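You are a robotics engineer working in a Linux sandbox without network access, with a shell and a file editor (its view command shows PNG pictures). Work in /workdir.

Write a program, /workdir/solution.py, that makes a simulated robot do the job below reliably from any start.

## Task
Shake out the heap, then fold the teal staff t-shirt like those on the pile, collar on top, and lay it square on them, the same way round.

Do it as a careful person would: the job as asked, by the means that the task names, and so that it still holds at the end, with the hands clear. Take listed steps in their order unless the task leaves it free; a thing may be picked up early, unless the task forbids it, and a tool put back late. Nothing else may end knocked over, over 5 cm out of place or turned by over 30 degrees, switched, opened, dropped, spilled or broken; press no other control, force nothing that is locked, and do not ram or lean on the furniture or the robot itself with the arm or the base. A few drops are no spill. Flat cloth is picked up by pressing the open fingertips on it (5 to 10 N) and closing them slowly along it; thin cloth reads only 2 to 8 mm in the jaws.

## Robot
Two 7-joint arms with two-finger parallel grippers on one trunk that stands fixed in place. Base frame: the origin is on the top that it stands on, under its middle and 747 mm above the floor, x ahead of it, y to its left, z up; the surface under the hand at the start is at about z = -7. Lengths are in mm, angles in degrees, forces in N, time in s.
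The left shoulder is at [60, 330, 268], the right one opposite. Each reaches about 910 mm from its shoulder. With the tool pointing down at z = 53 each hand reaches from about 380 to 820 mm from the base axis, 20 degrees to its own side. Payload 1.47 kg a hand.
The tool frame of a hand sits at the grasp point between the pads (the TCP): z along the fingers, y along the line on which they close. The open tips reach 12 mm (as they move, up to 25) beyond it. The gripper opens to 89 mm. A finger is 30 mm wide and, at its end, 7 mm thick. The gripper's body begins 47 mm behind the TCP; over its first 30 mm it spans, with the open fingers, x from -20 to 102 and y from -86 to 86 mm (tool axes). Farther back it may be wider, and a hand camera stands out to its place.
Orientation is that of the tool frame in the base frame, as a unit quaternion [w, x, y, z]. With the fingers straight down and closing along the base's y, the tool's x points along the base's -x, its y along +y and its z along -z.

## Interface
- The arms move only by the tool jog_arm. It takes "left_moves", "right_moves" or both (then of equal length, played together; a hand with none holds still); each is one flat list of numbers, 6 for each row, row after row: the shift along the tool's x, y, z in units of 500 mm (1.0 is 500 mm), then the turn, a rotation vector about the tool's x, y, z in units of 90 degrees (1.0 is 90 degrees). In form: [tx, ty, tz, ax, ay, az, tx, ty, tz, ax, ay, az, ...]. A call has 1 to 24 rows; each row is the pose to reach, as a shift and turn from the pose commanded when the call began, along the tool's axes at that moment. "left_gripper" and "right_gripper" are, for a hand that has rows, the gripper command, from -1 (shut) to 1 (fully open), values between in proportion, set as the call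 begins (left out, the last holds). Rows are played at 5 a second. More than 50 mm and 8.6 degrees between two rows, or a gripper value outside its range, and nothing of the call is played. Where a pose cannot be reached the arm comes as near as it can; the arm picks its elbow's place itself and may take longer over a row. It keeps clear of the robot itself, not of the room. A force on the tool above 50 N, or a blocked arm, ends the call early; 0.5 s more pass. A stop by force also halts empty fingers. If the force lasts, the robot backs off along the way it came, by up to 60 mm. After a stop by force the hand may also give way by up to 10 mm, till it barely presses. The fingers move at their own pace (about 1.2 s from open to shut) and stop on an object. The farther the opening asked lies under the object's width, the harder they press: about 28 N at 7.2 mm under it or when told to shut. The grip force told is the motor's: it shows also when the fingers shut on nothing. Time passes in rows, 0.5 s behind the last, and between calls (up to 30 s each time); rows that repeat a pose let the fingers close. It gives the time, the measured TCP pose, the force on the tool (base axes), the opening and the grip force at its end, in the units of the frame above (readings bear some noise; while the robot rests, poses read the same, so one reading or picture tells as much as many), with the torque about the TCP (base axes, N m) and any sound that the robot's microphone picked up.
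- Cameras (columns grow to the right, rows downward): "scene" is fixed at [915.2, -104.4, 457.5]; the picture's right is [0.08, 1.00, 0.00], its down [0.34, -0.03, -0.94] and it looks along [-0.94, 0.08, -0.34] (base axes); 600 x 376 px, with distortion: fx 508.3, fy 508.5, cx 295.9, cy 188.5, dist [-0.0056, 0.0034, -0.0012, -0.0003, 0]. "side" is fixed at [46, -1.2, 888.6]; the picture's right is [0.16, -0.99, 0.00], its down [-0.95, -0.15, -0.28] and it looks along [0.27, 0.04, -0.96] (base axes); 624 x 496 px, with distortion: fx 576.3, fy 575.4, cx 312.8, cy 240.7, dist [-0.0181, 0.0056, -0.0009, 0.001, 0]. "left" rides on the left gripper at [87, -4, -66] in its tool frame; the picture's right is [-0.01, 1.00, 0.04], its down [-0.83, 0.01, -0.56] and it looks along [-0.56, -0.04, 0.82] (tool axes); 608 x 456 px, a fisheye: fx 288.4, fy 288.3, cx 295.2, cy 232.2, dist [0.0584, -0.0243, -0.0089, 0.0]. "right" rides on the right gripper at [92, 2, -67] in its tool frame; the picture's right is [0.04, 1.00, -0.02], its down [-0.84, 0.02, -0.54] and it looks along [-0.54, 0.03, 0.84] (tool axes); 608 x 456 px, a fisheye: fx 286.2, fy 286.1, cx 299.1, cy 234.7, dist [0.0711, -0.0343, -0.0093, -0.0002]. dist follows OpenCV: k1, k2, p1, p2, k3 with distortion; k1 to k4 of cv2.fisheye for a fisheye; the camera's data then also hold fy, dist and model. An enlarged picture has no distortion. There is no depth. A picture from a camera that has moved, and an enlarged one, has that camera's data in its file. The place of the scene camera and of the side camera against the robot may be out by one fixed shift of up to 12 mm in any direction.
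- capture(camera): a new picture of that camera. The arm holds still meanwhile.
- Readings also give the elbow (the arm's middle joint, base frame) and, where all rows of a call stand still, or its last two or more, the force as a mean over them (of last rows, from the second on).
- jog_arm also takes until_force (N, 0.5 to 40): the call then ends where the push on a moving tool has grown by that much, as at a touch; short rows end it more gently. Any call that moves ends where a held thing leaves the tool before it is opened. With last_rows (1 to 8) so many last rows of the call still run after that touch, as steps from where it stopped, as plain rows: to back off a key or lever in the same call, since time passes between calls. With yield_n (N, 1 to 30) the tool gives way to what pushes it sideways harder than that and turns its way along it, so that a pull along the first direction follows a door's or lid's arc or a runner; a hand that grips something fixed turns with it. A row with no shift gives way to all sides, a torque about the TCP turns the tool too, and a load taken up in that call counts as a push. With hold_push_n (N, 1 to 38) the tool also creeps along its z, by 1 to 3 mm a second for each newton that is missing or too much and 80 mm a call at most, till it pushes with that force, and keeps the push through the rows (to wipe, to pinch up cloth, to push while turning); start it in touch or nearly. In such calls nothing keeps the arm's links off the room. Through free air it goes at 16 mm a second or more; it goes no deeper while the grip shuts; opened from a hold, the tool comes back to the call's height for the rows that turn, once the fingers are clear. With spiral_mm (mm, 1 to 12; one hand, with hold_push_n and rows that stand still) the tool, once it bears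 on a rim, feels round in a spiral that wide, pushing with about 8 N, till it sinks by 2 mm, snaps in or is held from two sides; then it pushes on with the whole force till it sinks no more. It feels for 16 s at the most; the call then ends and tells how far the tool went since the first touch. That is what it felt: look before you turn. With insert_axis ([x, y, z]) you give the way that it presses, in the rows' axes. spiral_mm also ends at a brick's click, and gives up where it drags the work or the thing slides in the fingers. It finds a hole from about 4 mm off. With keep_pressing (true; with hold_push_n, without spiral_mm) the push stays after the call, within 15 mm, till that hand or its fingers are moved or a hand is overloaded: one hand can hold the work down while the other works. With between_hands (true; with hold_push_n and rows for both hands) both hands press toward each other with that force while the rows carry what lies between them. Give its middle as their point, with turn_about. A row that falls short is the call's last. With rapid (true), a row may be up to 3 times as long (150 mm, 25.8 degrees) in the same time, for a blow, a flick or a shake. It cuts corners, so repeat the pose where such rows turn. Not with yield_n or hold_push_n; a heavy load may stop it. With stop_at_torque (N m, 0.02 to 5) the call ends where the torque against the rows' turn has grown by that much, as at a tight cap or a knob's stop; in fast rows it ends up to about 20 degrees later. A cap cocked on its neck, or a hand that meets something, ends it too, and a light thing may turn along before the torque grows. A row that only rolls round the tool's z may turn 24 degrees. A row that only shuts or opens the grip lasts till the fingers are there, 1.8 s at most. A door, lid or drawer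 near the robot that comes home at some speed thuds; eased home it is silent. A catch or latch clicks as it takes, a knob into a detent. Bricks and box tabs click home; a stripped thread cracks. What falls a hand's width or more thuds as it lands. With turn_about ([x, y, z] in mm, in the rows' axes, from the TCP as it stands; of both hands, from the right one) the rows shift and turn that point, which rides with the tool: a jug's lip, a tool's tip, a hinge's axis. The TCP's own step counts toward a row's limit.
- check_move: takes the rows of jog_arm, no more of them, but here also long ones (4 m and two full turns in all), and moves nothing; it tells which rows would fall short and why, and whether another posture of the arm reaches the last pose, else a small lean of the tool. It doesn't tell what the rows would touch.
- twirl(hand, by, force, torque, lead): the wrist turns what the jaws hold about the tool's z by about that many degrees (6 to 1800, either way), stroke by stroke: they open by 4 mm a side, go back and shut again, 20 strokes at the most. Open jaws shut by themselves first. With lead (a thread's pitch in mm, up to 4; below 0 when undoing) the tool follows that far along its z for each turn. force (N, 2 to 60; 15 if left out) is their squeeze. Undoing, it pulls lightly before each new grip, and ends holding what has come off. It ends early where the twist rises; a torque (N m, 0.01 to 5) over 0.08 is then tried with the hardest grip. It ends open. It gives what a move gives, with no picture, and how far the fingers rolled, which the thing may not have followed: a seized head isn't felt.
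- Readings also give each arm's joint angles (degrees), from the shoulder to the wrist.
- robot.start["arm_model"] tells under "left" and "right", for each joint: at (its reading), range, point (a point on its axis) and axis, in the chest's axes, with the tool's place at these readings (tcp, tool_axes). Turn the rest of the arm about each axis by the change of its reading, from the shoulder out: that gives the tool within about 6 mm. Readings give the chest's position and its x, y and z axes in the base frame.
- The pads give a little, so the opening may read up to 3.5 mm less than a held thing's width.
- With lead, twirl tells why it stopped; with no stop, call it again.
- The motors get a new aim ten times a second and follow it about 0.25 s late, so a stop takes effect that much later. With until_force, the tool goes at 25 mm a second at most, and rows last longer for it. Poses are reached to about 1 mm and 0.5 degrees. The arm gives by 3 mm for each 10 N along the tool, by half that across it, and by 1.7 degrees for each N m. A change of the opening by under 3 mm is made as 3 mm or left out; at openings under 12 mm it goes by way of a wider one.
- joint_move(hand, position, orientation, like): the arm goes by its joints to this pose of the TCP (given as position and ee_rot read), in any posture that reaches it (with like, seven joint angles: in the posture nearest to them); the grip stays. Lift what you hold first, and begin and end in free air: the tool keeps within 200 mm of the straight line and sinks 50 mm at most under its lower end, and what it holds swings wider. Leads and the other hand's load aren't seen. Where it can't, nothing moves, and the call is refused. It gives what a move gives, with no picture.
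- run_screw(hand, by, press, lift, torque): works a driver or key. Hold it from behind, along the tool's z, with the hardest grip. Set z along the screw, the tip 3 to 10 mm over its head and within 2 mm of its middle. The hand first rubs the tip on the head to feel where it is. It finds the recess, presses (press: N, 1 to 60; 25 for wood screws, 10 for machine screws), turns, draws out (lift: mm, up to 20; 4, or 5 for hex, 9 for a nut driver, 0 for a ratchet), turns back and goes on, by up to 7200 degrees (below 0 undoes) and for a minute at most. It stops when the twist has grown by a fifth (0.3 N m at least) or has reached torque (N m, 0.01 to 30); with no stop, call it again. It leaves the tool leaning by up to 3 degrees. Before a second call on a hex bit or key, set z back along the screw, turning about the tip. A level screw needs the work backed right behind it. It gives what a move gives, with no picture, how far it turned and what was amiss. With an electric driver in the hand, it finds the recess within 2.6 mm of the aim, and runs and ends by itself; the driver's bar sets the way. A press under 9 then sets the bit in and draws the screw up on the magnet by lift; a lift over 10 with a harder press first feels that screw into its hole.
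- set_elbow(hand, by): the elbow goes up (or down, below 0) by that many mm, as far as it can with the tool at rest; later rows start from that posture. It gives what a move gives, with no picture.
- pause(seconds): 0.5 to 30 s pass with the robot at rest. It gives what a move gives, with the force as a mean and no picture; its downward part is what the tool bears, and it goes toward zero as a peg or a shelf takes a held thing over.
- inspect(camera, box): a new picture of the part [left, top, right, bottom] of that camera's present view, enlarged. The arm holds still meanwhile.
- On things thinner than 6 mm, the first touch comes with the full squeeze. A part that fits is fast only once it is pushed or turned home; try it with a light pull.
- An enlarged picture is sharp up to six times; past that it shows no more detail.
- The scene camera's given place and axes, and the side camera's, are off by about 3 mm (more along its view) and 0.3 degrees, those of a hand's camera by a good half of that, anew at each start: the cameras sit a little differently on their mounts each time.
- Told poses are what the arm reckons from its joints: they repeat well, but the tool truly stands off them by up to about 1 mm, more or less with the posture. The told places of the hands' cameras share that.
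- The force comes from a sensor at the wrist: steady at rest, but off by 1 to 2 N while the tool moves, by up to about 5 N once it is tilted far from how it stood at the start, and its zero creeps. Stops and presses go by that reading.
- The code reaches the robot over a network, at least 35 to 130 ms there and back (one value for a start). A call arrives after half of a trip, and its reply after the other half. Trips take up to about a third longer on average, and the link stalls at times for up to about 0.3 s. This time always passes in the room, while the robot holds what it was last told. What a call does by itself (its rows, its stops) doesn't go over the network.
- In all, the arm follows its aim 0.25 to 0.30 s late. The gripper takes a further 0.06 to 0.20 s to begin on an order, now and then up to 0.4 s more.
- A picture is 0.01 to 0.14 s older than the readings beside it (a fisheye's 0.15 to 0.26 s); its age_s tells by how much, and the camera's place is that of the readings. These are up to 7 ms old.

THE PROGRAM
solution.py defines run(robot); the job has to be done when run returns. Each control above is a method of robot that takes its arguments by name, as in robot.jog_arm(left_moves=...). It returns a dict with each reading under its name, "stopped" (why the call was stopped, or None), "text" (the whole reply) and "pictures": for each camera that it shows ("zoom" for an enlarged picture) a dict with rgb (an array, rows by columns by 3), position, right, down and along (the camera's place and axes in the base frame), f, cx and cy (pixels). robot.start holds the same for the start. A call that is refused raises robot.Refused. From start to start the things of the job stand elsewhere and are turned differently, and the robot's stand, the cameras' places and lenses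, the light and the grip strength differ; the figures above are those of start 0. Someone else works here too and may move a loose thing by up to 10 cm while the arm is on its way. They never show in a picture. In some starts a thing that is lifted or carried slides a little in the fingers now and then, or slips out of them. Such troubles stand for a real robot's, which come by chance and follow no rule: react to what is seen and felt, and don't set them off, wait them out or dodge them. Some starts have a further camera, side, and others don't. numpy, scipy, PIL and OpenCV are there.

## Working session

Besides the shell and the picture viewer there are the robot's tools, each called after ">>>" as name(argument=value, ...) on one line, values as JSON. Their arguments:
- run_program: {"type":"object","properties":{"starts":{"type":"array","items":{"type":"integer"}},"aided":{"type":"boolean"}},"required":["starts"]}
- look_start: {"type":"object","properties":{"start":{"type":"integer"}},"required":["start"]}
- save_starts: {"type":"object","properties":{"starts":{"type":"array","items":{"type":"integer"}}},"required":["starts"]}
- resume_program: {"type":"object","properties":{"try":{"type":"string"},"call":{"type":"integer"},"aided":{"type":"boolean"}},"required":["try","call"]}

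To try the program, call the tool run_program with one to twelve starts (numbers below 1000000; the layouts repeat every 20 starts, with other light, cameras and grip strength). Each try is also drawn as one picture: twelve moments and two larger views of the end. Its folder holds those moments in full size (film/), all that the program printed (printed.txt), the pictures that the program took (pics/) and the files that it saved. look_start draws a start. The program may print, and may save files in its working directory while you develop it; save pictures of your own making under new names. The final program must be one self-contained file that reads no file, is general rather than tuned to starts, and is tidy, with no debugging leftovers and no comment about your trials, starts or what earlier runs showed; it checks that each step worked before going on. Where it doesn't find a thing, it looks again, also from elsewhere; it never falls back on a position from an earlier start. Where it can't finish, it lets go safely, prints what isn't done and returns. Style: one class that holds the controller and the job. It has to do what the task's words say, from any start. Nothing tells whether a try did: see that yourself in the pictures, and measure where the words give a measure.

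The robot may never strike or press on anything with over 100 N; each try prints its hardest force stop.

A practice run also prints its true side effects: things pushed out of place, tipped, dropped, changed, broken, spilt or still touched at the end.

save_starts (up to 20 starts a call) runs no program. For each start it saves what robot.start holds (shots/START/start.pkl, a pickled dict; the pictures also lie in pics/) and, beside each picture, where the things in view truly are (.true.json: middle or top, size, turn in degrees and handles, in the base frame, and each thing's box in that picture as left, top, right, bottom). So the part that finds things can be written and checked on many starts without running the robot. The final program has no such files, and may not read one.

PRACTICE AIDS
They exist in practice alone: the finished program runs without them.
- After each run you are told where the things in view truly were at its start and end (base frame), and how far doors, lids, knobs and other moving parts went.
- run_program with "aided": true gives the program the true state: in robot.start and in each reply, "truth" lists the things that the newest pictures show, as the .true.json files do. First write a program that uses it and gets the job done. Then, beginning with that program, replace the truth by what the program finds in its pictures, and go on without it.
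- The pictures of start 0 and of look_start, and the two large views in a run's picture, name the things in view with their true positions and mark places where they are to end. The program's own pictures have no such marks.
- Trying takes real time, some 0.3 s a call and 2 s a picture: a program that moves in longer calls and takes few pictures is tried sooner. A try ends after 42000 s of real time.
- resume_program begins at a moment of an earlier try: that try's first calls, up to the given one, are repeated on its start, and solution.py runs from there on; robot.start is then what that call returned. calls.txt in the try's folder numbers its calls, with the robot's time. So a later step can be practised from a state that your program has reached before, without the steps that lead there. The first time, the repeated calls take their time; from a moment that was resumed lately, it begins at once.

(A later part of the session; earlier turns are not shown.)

```bash
cd /workdir && ls dev runs && wc -l dev/*.py
```

```text
dev:
b.sh
base.py
cam.py
core.py
e1.py
e2.py
e3.py
e4.py
e5.py
e6.py
e7.py
e8.py
fin.py
hemtest.py
hooks.py
job1.py
job2.py
kin.py
lays.py
m.sh
mock.py
mont.py
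off.py
pv.py
raw.py
sm.py
starts.py
wall.py
why.py

runs:
002_start1
003_start2
004_start0
004_start12
004_start7
004_start9
005_start0
005_start12
005_start15
005_start18
005_start19
005_start7
005_start8
005_start9
006_start0
006_start12
007_start1
007_start12
007_start13
007_start14
007_start19
007_start2
007_start3
007_start4
007_start5
007_start6
007_start7
007_start8
008_start7
009_start8
010_start7
011_start1
011_start12
011_start13
011_start14
011_start19
011_start2
011_start3
011_start4
011_start5
011_start6
011_start7
011_start8
012_start20
012_start21
012_start22
012_start23
012_start24
012_start25
012_start27
012_start28
012_start32
012_start35
012_start36
012_start39
013_start40
013_start41
013_start42
013_start44
013_start45
013_start46
013_start47
013_start49
    90 dev/base.py
    44 dev/cam.py
   525 dev/core.py
    16 dev/e1.py
    13 dev/e2.py
    44 dev/e3.py
    25 dev/e4.py
    45 dev/e5.py
   115 dev/e6.py
    62 dev/e7.py
    10 dev/e8.py
    14 dev/fin.py
    20 dev/hemtest.py
    39 dev/hooks.py
   379 dev/job1.py
   180 dev/job2.py
    24 dev/kin.py
    19 dev/lays.py
    68 dev/mock.py
    12 dev/mont.py
    26 dev/off.py
     6 dev/pv.py
     7 dev/raw.py
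    11 dev/sm.py
     1 dev/starts.py
     8 dev/wall.py
    13 dev/why.py
  1816 total
```

```bash
cd /workdir && cat dev/core.py
```

```text
"""Shake out a heaped t-shirt, fold it like those on the pile and lay it on them.

Lengths are in mm, angles in degrees.  Places are given in the bench frame: the base frame
turned square to the bench's edges, with z = 0 on the bench top.
"""
import cv2
import numpy as np
from scipy import ndimage, stats
from scipy.spatial.transform import Rotation

HANDS = ("left", "right")
OUTWARD = {"left": 1.0, "right": -1.0}
OTHER = {"left": "right", "right": "left"}
OPEN = 89.0                         # widest opening of the jaws
TIP = 24.0                          # nearly shut fingertips reach this far beyond the TCP
WRIST = 247.0                       # from the TCP back to the wrist
WRIST_OFFSET = 76.0                 # from the wrist across to the hand's axis
UPPER_ARM, FOREARM = 298.0, 351.0
HAND_BALLS = np.array([[0, 0, -WRIST], [0, 0, -180], [0, 0, -110], [95, 0, -80], [0, 50, -65], [0, -50, -65], [0, 0, 0]])
BALL_RADII = np.array([55] * 4 + [65] * 4 + [70] * 5 + [50, 45, 55, 35, 30, 30, 20])
BALL_BULGES = np.array([0] * 7 + [-15, 20, 20, 10] + [0] * 9)   # how much wider the links are sideways
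COMFORT = 15.0                      # the margin that the arms like to keep
CELL = 2.0                          # size of a cell of the maps of the bench
MAP_ORIGIN = np.array([0.0, -800.0])
MAP_SHAPE = (400, 800)
STRETCH = 888.0                     # the farthest that a TCP gets from its shoulder
HALF_BODY = 232.0                   # half the width of the shirt's body
HEM_SPANS = (385.0, 490.0)          # how far apart the hands get when they hold the hem's corners
SLEEVE_SPANS = (555.0, 678.0)       # the same, when they hold both sleeves
SLANT = -20.0                       # the turn at which both hands reach the halved shirt's side
ATTEMPTS = 8
PATIENCE = 700.0                    # no new attempt begins after so many seconds
SEAM = 2.7                          # a seam stands out from the cloth's grain by this factor


class Trouble(Exception):
    """A step could not be done."""


class ShirtFolder:
    """The controller of both arms, and the job."""

    def __init__(self, robot):
        self.robot = robot
        self.reading = robot.start
        self.bench = np.eye(3)      # the bench's axes in the base frame
        self.level = np.zeros(3)    # the bench frame's origin in the base frame
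        self.front = np.inf         # x of the bench's far edge
        self.side = np.inf          # y of the bench's left edge
        self.inner = None           # y at which the free part of the bench ends at the pile
        self.pile = None
        self.draped = False         # whether the shirt may have been left on the pile
        self.pose = {hand: self.measured(hand) for hand in HANDS}
        self.facing = dict(OUTWARD)  # the side of each holding hand on which its camera stands

    # ---------------------------------------------------------------- geometry

    @staticmethod
    def unit(vector):
        vector = np.asarray(vector, float)
        return vector / (np.linalg.norm(vector, axis=-1, keepdims=True) + 1e-9)

    @staticmethod
    def bearing(vector):
        return float(np.degrees(np.arctan2(vector[1], vector[0])))

    @staticmethod
    def direction(angle):
        return np.array([np.cos(np.radians(angle)), np.sin(np.radians(angle))])

    def axes(self, angle):
        """The directions along a bearing and to the left of it, as rows."""
        return np.array([self.direction(angle), self.direction(angle + 90)])

    @staticmethod
    def wrap(angle, period=360.0):
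        return (angle + period / 2) % period - period / 2

    @staticmethod
    def aim(heading, lean=0.0, toward=0.0):
        """Fingers down with the camera on the side `heading`, then leaning toward `toward`."""
        turn = Rotation.from_euler("ZYZ", [toward, -lean, heading - toward], degrees=True)
        return turn.as_matrix() @ np.diag([1.0, -1.0, -1.0])

    def to_base(self, points):
        return np.asarray(points, float) @ self.bench.T + self.level

    def to_bench(self, points):
        return (np.asarray(points, float) - self.level) @ self.bench

    # -------------------------------------------------------------- kinematics

    def measured(self, hand):
        w, x, y, z = self.reading[hand + "_ee_rot"]
        axes = Rotation.from_quat([x, y, z, w]).as_matrix()
        return self.to_bench(self.reading[hand + "_position"]), self.bench.T @ axes

    def joints(self, hand):
        return np.array(self.reading[hand + "_joint angles"], float)

    def force(self, hand):
        return np.array(self.reading[hand + "_wrist_force"], float) @ self.bench

    def shoulder(self, hand):
        start = self.robot.start
        return self.to_bench(np.add(start["arm_model"][hand]["point"][0], start["chest position"]))

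    def chain(self, hand, angles):
        """The tool's place and axes, and the joints' places and axes, at these joint angles."""
        model = self.robot.start["arm_model"][hand]
        points, axes = np.array(model["point"]), self.unit(model["axis"])
        turns = Rotation.from_rotvec(axes * np.radians(angles - model["at"])[:, None]).as_matrix()
        turn, shift = self.bench.T, self.to_bench(self.robot.start["chest position"])
        for i, step in enumerate(turns):
            point = turn @ points[i] + shift
            turn = turn @ step
            shift = point - turn @ points[i]
            points[i], axes[i] = point, turn @ axes[i]
        return turn @ model["tcp"] + shift, turn @ np.transpose(model["tool_axes"]), points, axes

    def response(self, hand, angles, free=1.0):
        """The tool's pose, and how the joints answer its shift (by 300 mm) and turn (by a radian)."""
        place, turn, points, axes = self.chain(hand, angles)
        jacobian = np.vstack([np.cross(axes, place - points).T / 300, axes.T]) * free
        return place, turn, jacobian.T @ np.linalg.inv(jacobian @ jacobian.T + 0.002 * np.eye(6))

    def follow(self, hand, angles, pose, free=1.0):
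        """Joint angles with which the arm follows to a near pose, and by how much it misses it."""
        low, high = np.transpose(self.robot.start["arm_model"][hand]["range"])
        for _ in range(25):
            place, turn, response = self.response(hand, angles, free)
            error = np.r_[(pose[0] - place) / 300, Rotation.from_matrix(pose[1] @ turn.T).as_rotvec()]
            if np.linalg.norm(error) < 0.004:
                break
            step = response @ error
            angles = np.clip(angles + np.degrees(step * min(1.0, 0.15 / np.abs(step).max())), low, high)
        return angles, 300 * np.linalg.norm(error)

    def balls(self, hand, angles):
        """Centres of the balls that cover an arm, from its foot to its fingers."""
        place, turn, points, _ = self.chain(hand, angles)
        return np.vstack([np.linspace(points[0] - [0, 0, 230], points[0], 4), np.linspace(points[0], points[2], 4),
                          np.linspace(points[3], points[4], 5), place + HAND_BALLS @ turn.T])

    def margins(self, hand, angles, other):
        """How far an arm is from its joints' stops, its reach, the room and the other arm's balls."""
        centres = self.balls(hand, angles)
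        x, y, z = centres.T
        low, high = np.transpose(self.robot.start["arm_model"][hand]["range"])
        reach = UPPER_ARM + FOREARM - 4 - np.linalg.norm(centres[12] - centres[3])
        beside = np.maximum(self.side + 70 - y, x - self.front + 100) - BALL_RADII - BALL_BULGES
        room = np.min([x + 100, np.hypot(x, y) - BALL_RADII - 25, beside], axis=0)
        apart = (np.linalg.norm(centres[:, None] - other, axis=2) - BALL_RADII).min(axis=1) - BALL_RADII
        return np.r_[3 * (angles - low), 3 * (high - angles), 1.5 * reach, room[7:], apart[5:], z[-1] - 10]

    def rehearse(self, paths, give=False):
        """The paths, tried on the arms' model; with `give`, the hands lean where that makes room."""
        angles = {hand: self.joints(hand) for hand in HANDS}
        balls = {hand: self.balls(hand, angles[hand]) for hand in HANDS}
        least = {hand: np.minimum(0, self.margins(hand, angles[hand], balls[OTHER[hand]]) - 3) for hand in paths}
        leans = {hand: np.zeros(3) for hand in paths}
        tried = {hand: [] for hand in paths}
        for row in zip(*paths.values()):
            poses, misses = {}, {}
            for hand, pose in zip(paths, row):
                poses[hand] = self.leaning(pose, leans[hand])
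                angles[hand], misses[hand] = self.follow(hand, angles[hand], poses[hand])
                balls[hand] = self.balls(hand, angles[hand])
            for hand, pose in zip(paths, row):
                other = balls[OTHER[hand]]
                margins = self.margins(hand, angles[hand], other)
                for _ in range(2 if give and (leans[hand].any() or margins.min() < COMFORT) else 0):
                    leans[hand] = self.relief(hand, angles[hand], other, margins, leans[hand])
                    poses[hand] = self.leaning(pose, leans[hand])
                    angles[hand], misses[hand] = self.follow(hand, angles[hand], poses[hand])
                    margins = self.margins(hand, angles[hand], other)
                if misses[hand] > 4:
                    raise Trouble(f"the {hand} hand can't reach {pose[0].round()}")
                if (margins < least[hand]).any():
                    raise Trouble(f"the {hand} arm has no room at {pose[0].round()}")
                tried[hand].append(poses[hand])
        return tried

    @staticmethod
    def leaning(pose, lean):
        """A pose turned about its fingertips by a rotation vector in the tool's axes."""
        turn = pose[1] @ Rotation.from_rotvec(lean, degrees=True).as_matrix()
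        return pose[0] + TIP * (pose[1][:, 2] - turn[:, 2]), turn

    def relief(self, hand, angles, other, margins, lean):
        """The least lean of the hand that makes its arm's margins comfortable."""
        place, turn, response = self.response(hand, angles)
        slopes = np.transpose([self.margins(hand, angles + response[:, 3:] @ axis, other) - margins
                               for axis in turn.T])
        stiffness = np.diag([np.interp(place[2], [40, 130], [25, 0.6]), 0.6, 0.6])
        needs = COMFORT - margins + slopes @ lean
        wanted = lean
        for _ in range(6):
            tight = slopes @ wanted < needs
            best = np.linalg.solve(slopes[tight].T @ slopes[tight] + stiffness, slopes[tight].T @ needs[tight])
            wanted = min(np.linspace(wanted, best, 9),
                         key=lambda w: w @ stiffness @ w + (np.maximum(needs - slopes @ w, 0) ** 2).sum())
        return lean + np.clip(wanted - lean, -10, 10)

    # ------------------------------------------------------------------ motion

    def note(self, reply):
        """Keep a call's readings; where the arm ended off its aim, go on from where it is."""
        self.reading = reply
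        for hand in HANDS:
            place, turn = self.measured(hand)
            aimed_place, aimed_turn = self.pose[hand]
            if np.linalg.norm(place - aimed_place) > 2.5:
                aimed_place = place
            if Rotation.from_matrix(turn @ aimed_turn.T).magnitude() > np.radians(1.5):
                aimed_turn = turn
            self.pose[hand] = aimed_place, aimed_turn

    def play(self, paths, grip=None, **options):
        """Play equally long lists of poses; tell whether a touch that was asked for ended them."""
        for first in range(0, max(map(len, paths.values())), 24):
            call = dict(options)
            for hand, path in paths.items():
                place, turn = self.pose[hand]
                part = path[first:first + 24]
                rows = [np.r_[(p - place) @ turn / 500,
                              Rotation.from_matrix(turn.T @ t).as_rotvec(degrees=True) / 90]
                        for p, t in part]
                call[hand + "_moves"] = np.ravel(rows).tolist()
                if grip and hand in grip:
                    call[hand + "_gripper"] = float(2 * grip[hand] / OPEN - 1)
            reply = self.robot.jog_arm(**call)
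            self.pose.update({hand: path[first:first + 24][-1] for hand, path in paths.items()})
            self.note(reply)
            if reply["stopped"]:
                if "until_force" in options and "asked" in reply["stopped"]:
                    return True
                raise Trouble(reply["stopped"])
        return False

    def tilt(self, hand, places):
        """The least lean of the hand that keeps the wrist in reach and the elbow off the wall."""
        offsets = np.atleast_2d(places) - self.shoulder(hand)
        reach = np.hypot(offsets[:, :1], offsets[:, 1:2])
        leans = np.radians(np.arange(-50.0, 96.0))
        out = reach - WRIST * np.sin(leans) - WRIST_OFFSET * np.cos(leans)
        up = offsets[:, 2:] + WRIST * np.cos(leans) - WRIST_OFFSET * np.sin(leans)
        far = np.hypot(out, up)
        bend = (UPPER_ARM ** 2 + far ** 2 - FOREARM ** 2) / (2 * UPPER_ARM * far)
        backward = np.degrees(np.arctan2(up, out) + np.arccos(np.clip(bend, -1, 1))) - 100
        cost = np.degrees(np.abs(leans)) + 4 * np.maximum(backward, 0) + 6 * np.maximum(far - 622, 0)
        weights = np.exp(cost.min(axis=1, keepdims=True) - cost)
        lean = weights @ leans / weights.sum(axis=1)
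        return Rotation.from_rotvec(self.unit(np.cross(offsets, [0, 0, 1])) * lean[:, None]).as_matrix()

    def easy(self, hand, place, heading=None):
        """The pose at a place that is easiest for the arm, by default with the camera outermost."""
        place = np.array(place, float)
        if heading is None:
            heading = self.bearing(place - self.shoulder(hand))
        return place, self.tilt(hand, place)[0] @ self.aim(heading)

    def between(self, hand, start, goal, shares):
        """Poses along the straight line between two, leaning on the way as the arm needs it."""
        headings, rests = [], []
        for place, turn in (start, goal):
            upright = self.tilt(hand, place)[0].T @ turn
            reach = self.bearing(place - self.shoulder(hand))
            headings.append(reach + self.wrap(self.bearing(upright[:, 0]) - reach))
            rests.append(self.aim(headings[-1]).T @ upright)
        shares = shares[:, None]
        places = start[0] + (goal[0] - start[0]) * shares
        twist = Rotation.from_matrix(rests[0].T @ rests[1]).as_rotvec()
        turns = Rotation.from_euler("z", headings[0] + (headings[1] - headings[0]) * shares, degrees=True)
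        return places, (self.tilt(hand, places) @ turns.as_matrix() @ self.aim(0) @ rests[0]
                        @ Rotation.from_rotvec(twist * shares).as_matrix())

    def route(self, goals, step=48.0, turn=8.0, start=None):
        """Poses, row by row, that take the hands through their lists of goals in step."""
        now = dict(start or self.pose)
        paths = {hand: [] for hand in goals}
        fine = np.linspace(0, 1, 81)
        for leg in range(max(map(len, goals.values()))):
            ends, rows = {}, np.full(len(fine) - 1, 1e-6)
            for hand, stops in goals.items():
                place, axes = stops[min(leg, len(stops) - 1)]
                ends[hand] = (now[hand][0] if place is None else np.array(place, float),
                              now[hand][1] if axes is None else axes)
                places, turns = self.between(hand, now[hand], ends[hand], fine)
                twists = Rotation.from_matrix(turns[1:] @ turns[:-1].transpose(0, 2, 1)).magnitude()
                shifts = np.linalg.norm(np.diff(places, axis=0), axis=1)
                rows = np.max([rows, shifts / step, np.degrees(twists) / turn], axis=0)
            rows = np.r_[0, np.cumsum(rows)]
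            shares = np.interp(np.linspace(0, rows[-1], int(np.ceil(rows[-1])) + 1)[1:], rows, fine)
            for hand, end in ends.items():
                paths[hand] += list(zip(*self.between(hand, now[hand], end, shares)))
            now.update(ends)
        return paths

    def move(self, goals, step=48.0, **options):
        """Move hands to a (place, axes) or through a list of them; None keeps what is."""
        goals = {hand: goal if isinstance(goal, list) else [goal] for hand, goal in goals.items()}
        if step > 48:
            options["rapid"] = True
        paths = self.rehearse(self.route(goals, step, step / 5 if step > 48 else 7.5), give=True)
        return self.play(self.split(paths, 3 if step > 48 else 1), **options)

    def split(self, paths, pace):
        """The paths with rows added where one is too long to be played."""
        parts = {hand: [self.pose[hand]] for hand in paths}
        for row in zip(*paths.values()):
            steps = {hand: (place - parts[hand][-1][0], Rotation.from_matrix(turn @ parts[hand][-1][1].T).as_rotvec())
                     for hand, (place, turn) in zip(paths, row)}
            size = max(max(np.linalg.norm(shift) / 49.5, np.linalg.norm(twist) / 0.148) for shift, twist in steps.values())
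            shares = np.linspace(0, 1, int(size / pace) + 2)[1:]
            for hand, (shift, twist) in steps.items():
                place, turn = parts[hand][-1]
                parts[hand] += [(place + shift * k, Rotation.from_rotvec(twist * k).as_matrix() @ turn) for k in shares]
        return {hand: part[1:] for hand, part in parts.items()}

    def grip(self, openings):
        self.play({hand: [self.pose[hand]] for hand in openings}, openings)

    def upright(self, hand, pose):
        """Joint angles for a pose with the upper arm untwisted, so that the elbow stands upright."""
        place, turn = pose
        reach = self.bearing(self.bench @ (place - turn[:, 2] * WRIST - self.shoulder(hand)))
        angles = np.array([-OUTWARD[hand] * reach, 0, 0, 90, 0, 70, 0])
        for step in zip(*self.between(hand, self.chain(hand, angles)[:2], pose, np.linspace(0, 1, 5))):
            angles = self.follow(hand, angles, step, np.arange(7) != 2)[0]
        return angles

    def untwist(self, hands=HANDS, allowed=18.0):
        """Bring elbows that have drifted sideways upright again; the hands stay where they are."""
        for hand in hands:
            if abs(self.joints(hand)[2]) > allowed:
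                halfway = (self.joints(hand) + self.upright(hand, self.pose[hand])) / 2
                stray = np.linalg.norm(self.chain(hand, halfway)[0] - self.pose[hand][0])
                if stray < (25 if self.holds(hand) else 120):
                    self.swing_to(hand, *self.pose[hand])

    def swing_to(self, hand, place, turn):
        """Go to a pose by the joints, into the posture with the elbow upright."""
        x, y, z, w = Rotation.from_matrix(self.bench @ turn).as_quat().tolist()
        reply = self.robot.joint_move(hand=hand, position=self.to_base(place).tolist(),
                                      orientation=[w, x, y, z],
                                      like=self.upright(hand, (place, turn)).tolist())
        self.pose[hand] = np.array(place, float), turn
        self.note(reply)
        if reply["stopped"]:
            raise Trouble(reply["stopped"])

    def set_frame(self, bench, level):
        poses = {hand: (self.to_base(p), self.bench @ t) for hand, (p, t) in self.pose.items()}
        self.bench, self.level = bench, np.array([0.0, 0.0, level])
        self.pose = {hand: (self.to_bench(p), bench.T @ t) for hand, (p, t) in poses.items()}

    def holds(self, hand):
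        return self.reading[hand + "_opening"] > 0.6 and self.reading[hand + "_finger_force"] > 5

    # ------------------------------------------------------------------ vision

    def capture(self, camera):
        return self.robot.capture(camera=camera)["pictures"][camera]

    def enlarge(self, camera, picture, place, radius):
        """A sharper picture of what lies round a place that this camera's picture shows."""
        ring = [place + np.r_[radius * self.direction(angle), 0] for angle in range(0, 360, 45)]
        pixels = np.clip(self.project(picture, ring), 0, np.array(picture["rgb"].shape[1::-1]) - 1).astype(int)
        box = np.r_[pixels.min(axis=0), pixels.max(axis=0)].tolist()
        return self.robot.inspect(camera=camera, box=box)["pictures"]["zoom"]

    def project(self, picture, points):
        """Pixels at which points show in a picture; far outside it if they are out of view."""
        offsets = self.to_base(points) - picture["position"]
        x, y, z = (offsets @ picture[axis] for axis in ("right", "down", "along"))
        radius = np.hypot(x, y) + 1e-9
        angle = np.arctan2(radius, z)
        if picture.get("model") == "fisheye":
            spread = angle * np.polyval(np.r_[picture["dist"][::-1], 1], angle ** 2)
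        else:
            spread = np.tan(angle)
        scale = np.where(angle < 1.05, spread, 50) / radius
        return np.stack([picture["cx"] + picture["f"] * x * scale,
                         picture["cy"] + picture.get("fy", picture["f"]) * y * scale], -1)

    def sample(self, picture, points):
        pixels = self.project(picture, points).astype(np.float32)
        return cv2.remap(np.ascontiguousarray(picture["rgb"]), pixels, None, cv2.INTER_LINEAR)

    def plan_view(self, picture, height=0.0):
        """A picture as a map of the level plane at this height: rows along x, columns along y."""
        cells = np.moveaxis(np.indices(MAP_SHAPE), 0, -1) * CELL + MAP_ORIGIN
        return self.sample(picture, np.dstack([cells, np.full(MAP_SHAPE, height)]))

    @staticmethod
    def at(image, points):
        """Values of a map at places on the bench."""
        cells = np.moveaxis((np.asarray(points) - MAP_ORIGIN) / CELL, -1, 0)
        return ndimage.map_coordinates(image.astype(np.float32), cells, order=1)

    @staticmethod
    def disc(radius):
        size = 2 * int(round(radius / CELL)) + 1
        return cv2.getStructuringElement(cv2.MORPH_ELLIPSE, (size, size))

    def teal(self, image):
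        red, green, blue = cv2.split(cv2.GaussianBlur(image.astype(np.float32), (0, 0), 0.8))
        mask = ((green - red > 0.2 * (green + red) + 2) & (blue > red)).astype(np.uint8)
        mask = cv2.morphologyEx(mask, cv2.MORPH_OPEN, self.disc(4))
        return cv2.morphologyEx(mask, cv2.MORPH_CLOSE, self.disc(4))

    @staticmethod
    def blobs(mask, least=8000.0):
        """The patches of a mask that have at least this area, filled, the largest first."""
        labels, count = ndimage.label(mask)
        areas = np.bincount(labels.ravel(), minlength=count + 1)[1:] * CELL ** 2
        return [ndimage.binary_fill_holes(labels == i + 1).astype(np.uint8)
                for i in np.argsort(-areas) if areas[i] >= least]

    @staticmethod
    def cells(mask):
        return np.argwhere(mask) * CELL + MAP_ORIGIN

    @staticmethod
    def outline(mask, spacing=4.0):
        """Evenly spaced places round a patch, anticlockwise."""
        contours, _ = cv2.findContours(mask, cv2.RETR_EXTERNAL, cv2.CHAIN_APPROX_NONE)
        points = max(contours, key=len)[:, 0, ::-1] * CELL + MAP_ORIGIN
        points = ndimage.gaussian_filter1d(points, 1.5, axis=0, mode="wrap")
        points = np.vstack([points, points[0]])
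        run = np.r_[0, np.cumsum(np.linalg.norm(np.diff(points, axis=0), axis=1))]
        even = np.arange(0, run[-1], spacing)
        return np.stack([np.interp(even, run, points[:, i]) for i in (0, 1)], -1)

    def bench_edges(self, picture):
        """The bench's turn, and the distances of its far and its left edge."""
        view = self.plan_view(picture)
        colour = np.log(cv2.GaussianBlur(view.astype(np.float32), (0, 0), 1.0) + 10)
        layers = cv2.split(colour)

        def edge(angle, distances, along):
            normal, line = self.direction(angle), self.direction(angle + 90)
            places = distances[:, None, None] * normal + along[:, None] * line
            values = np.stack([self.at(layer, places) for layer in layers], -1)
            steps = np.linalg.norm(values[4:] - values[:-4], axis=-1)
            scores = np.percentile(np.minimum(steps, 0.5), 30, axis=1) + 0.2 * steps.mean(axis=1)
            return scores, distances[2:-2]

        def far_edge(angle):
            return edge(angle, np.arange(420.0, 720.0, 2), np.arange(40.0, 380.0, 8))

        def first_peak(scores, distances):
            first = int(np.argmax(scores > min(0.22, 0.6 * scores.max())))
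            return distances[first + np.argmax(scores[first:first + 6])]

        angle = max(np.arange(-12, 12.1, 0.4), key=lambda a: far_edge(a)[0].max())
        scores, distances = far_edge(angle)
        if scores.max() < 0.08:
            raise Trouble("the bench's edge doesn't show")
        front = first_peak(scores, distances)
        side = first_peak(*edge(angle + 90, np.arange(250.0, 760.0, 2), np.arange(15.0, 200.0, 5) - front))
        return angle, front, side

    def rectangle(self, mask):
        """Middle, bearing of the long sides, length and width of a roughly oblong patch."""
        points = self.outline(mask)
        _, size, angle = cv2.minAreaRect(points.astype(np.float32))
        angle = self.wrap(angle + (90 if size[0] < size[1] else 0), 180)
        for _ in range(3):
            axes = self.axes(angle)
            along, across = axes @ points.T
            mid = (along.max() + along.min()) / 2, np.median(across)
            flank = np.abs(along - mid[0]) < 0.36 * np.ptp(along)
            sides = [flank & (across < across.mean()), flank & (across > across.mean())]
            slope = np.mean([np.polyfit(along[side], across[side], 1)[0] for side in sides])
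            angle += np.degrees(np.arctan(slope))
        low, high = (np.median(across[side]) for side in sides)
        near, far = np.percentile(along, [1, 99])
        middle = np.array([near + far, low + high]) / 2 @ axes
        return {"middle": middle, "angle": angle, "length": far - near, "width": high - low,
                "fill": mask.sum() * CELL ** 2 / (np.ptp(along) * np.ptp(across))}

    def corners(self, oblong, margin=0.0):
        half = np.array([oblong["length"], oblong["width"]]) / 2 + margin
        return oblong["middle"] + np.array([[1, 1], [-1, 1], [-1, -1], [1, -1]]) * half @ self.axes(oblong["angle"])

    def rim(self, mask, starts, angle):
        """Where lines from places inside a patch, along a bearing, leave it."""
        steps = np.arange(0, 400.0)
        places = np.asarray(starts)[:, None] + steps[:, None] * self.direction(angle)
        return places[np.arange(len(places)), np.argmax(self.at(mask, places) < 0.5, axis=1)]

    def straight_edge(self, mask, inside, angle, offsets):
        """The edge of a patch beyond a place: its point straight ahead, and the bearing out of it."""
        axes = self.axes(angle)
        ahead = (self.rim(mask, inside + offsets[:, None] * axes[1], angle) - inside) @ axes[0]
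        slope, middle = stats.siegelslopes(ahead, offsets)
        return inside + middle * axes[0], angle - np.degrees(np.arctan(slope))

    def neckline(self, picture, neck, angle, sweep):
        """How clearly the deep seam of a collar's front curves round a place, and where it runs."""
        turns, radii = np.radians(np.arange(-sweep, sweep + 1.0))[:, None], np.arange(45, 104, 0.6)
        places = neck[:2] + np.dstack([-radii * np.cos(turns), 1.3 * radii * np.sin(turns)]) @ self.axes(angle)
        shade = np.log(self.sample(picture, np.insert(places, 2, neck[2], axis=2))[..., 1:].sum(axis=2) + 10.0)
        lines = ndimage.gaussian_filter(shade - shade.mean(), (2.5, 1.8), order=(0, 2), truncate=6)
        totals = np.clip(lines / (1.48 * np.median(np.abs(lines)) + 1e-9), -1, 5)
        jumps = 0.2 * np.subtract.outer(*[np.arange(len(radii))] * 2) ** 2
        for i in range(1, len(turns)):
            totals[i] += (totals[i - 1] - jumps).max(axis=1)
        path = [totals[-1].argmax()]
        for total in totals[-2::-1]:
            path.append((total - jumps[path[-1]]).argmax())
        return totals[-1].max() / len(turns), places[np.arange(len(turns)), path[::-1]]

    def front_collar(self, camera, picture, neck, angle):
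        """The middle of the collar's edge near a place, if the shirt lies front up there."""
        close = self.enlarge(camera, picture, neck - np.r_[40 * self.direction(angle), 0], 150)
        across = self.direction(angle + 90)
        for _ in range(3):
            clarity, seam = self.neckline(close, neck, angle, 72)
            neck = neck + np.r_[across, 0] * np.mean((np.r_[seam[:24], seam[-24:]] - neck[:2]) @ across)
        if clarity < SEAM:
            raise Trouble("the front of the collar doesn't show")
        return neck[:2]
```

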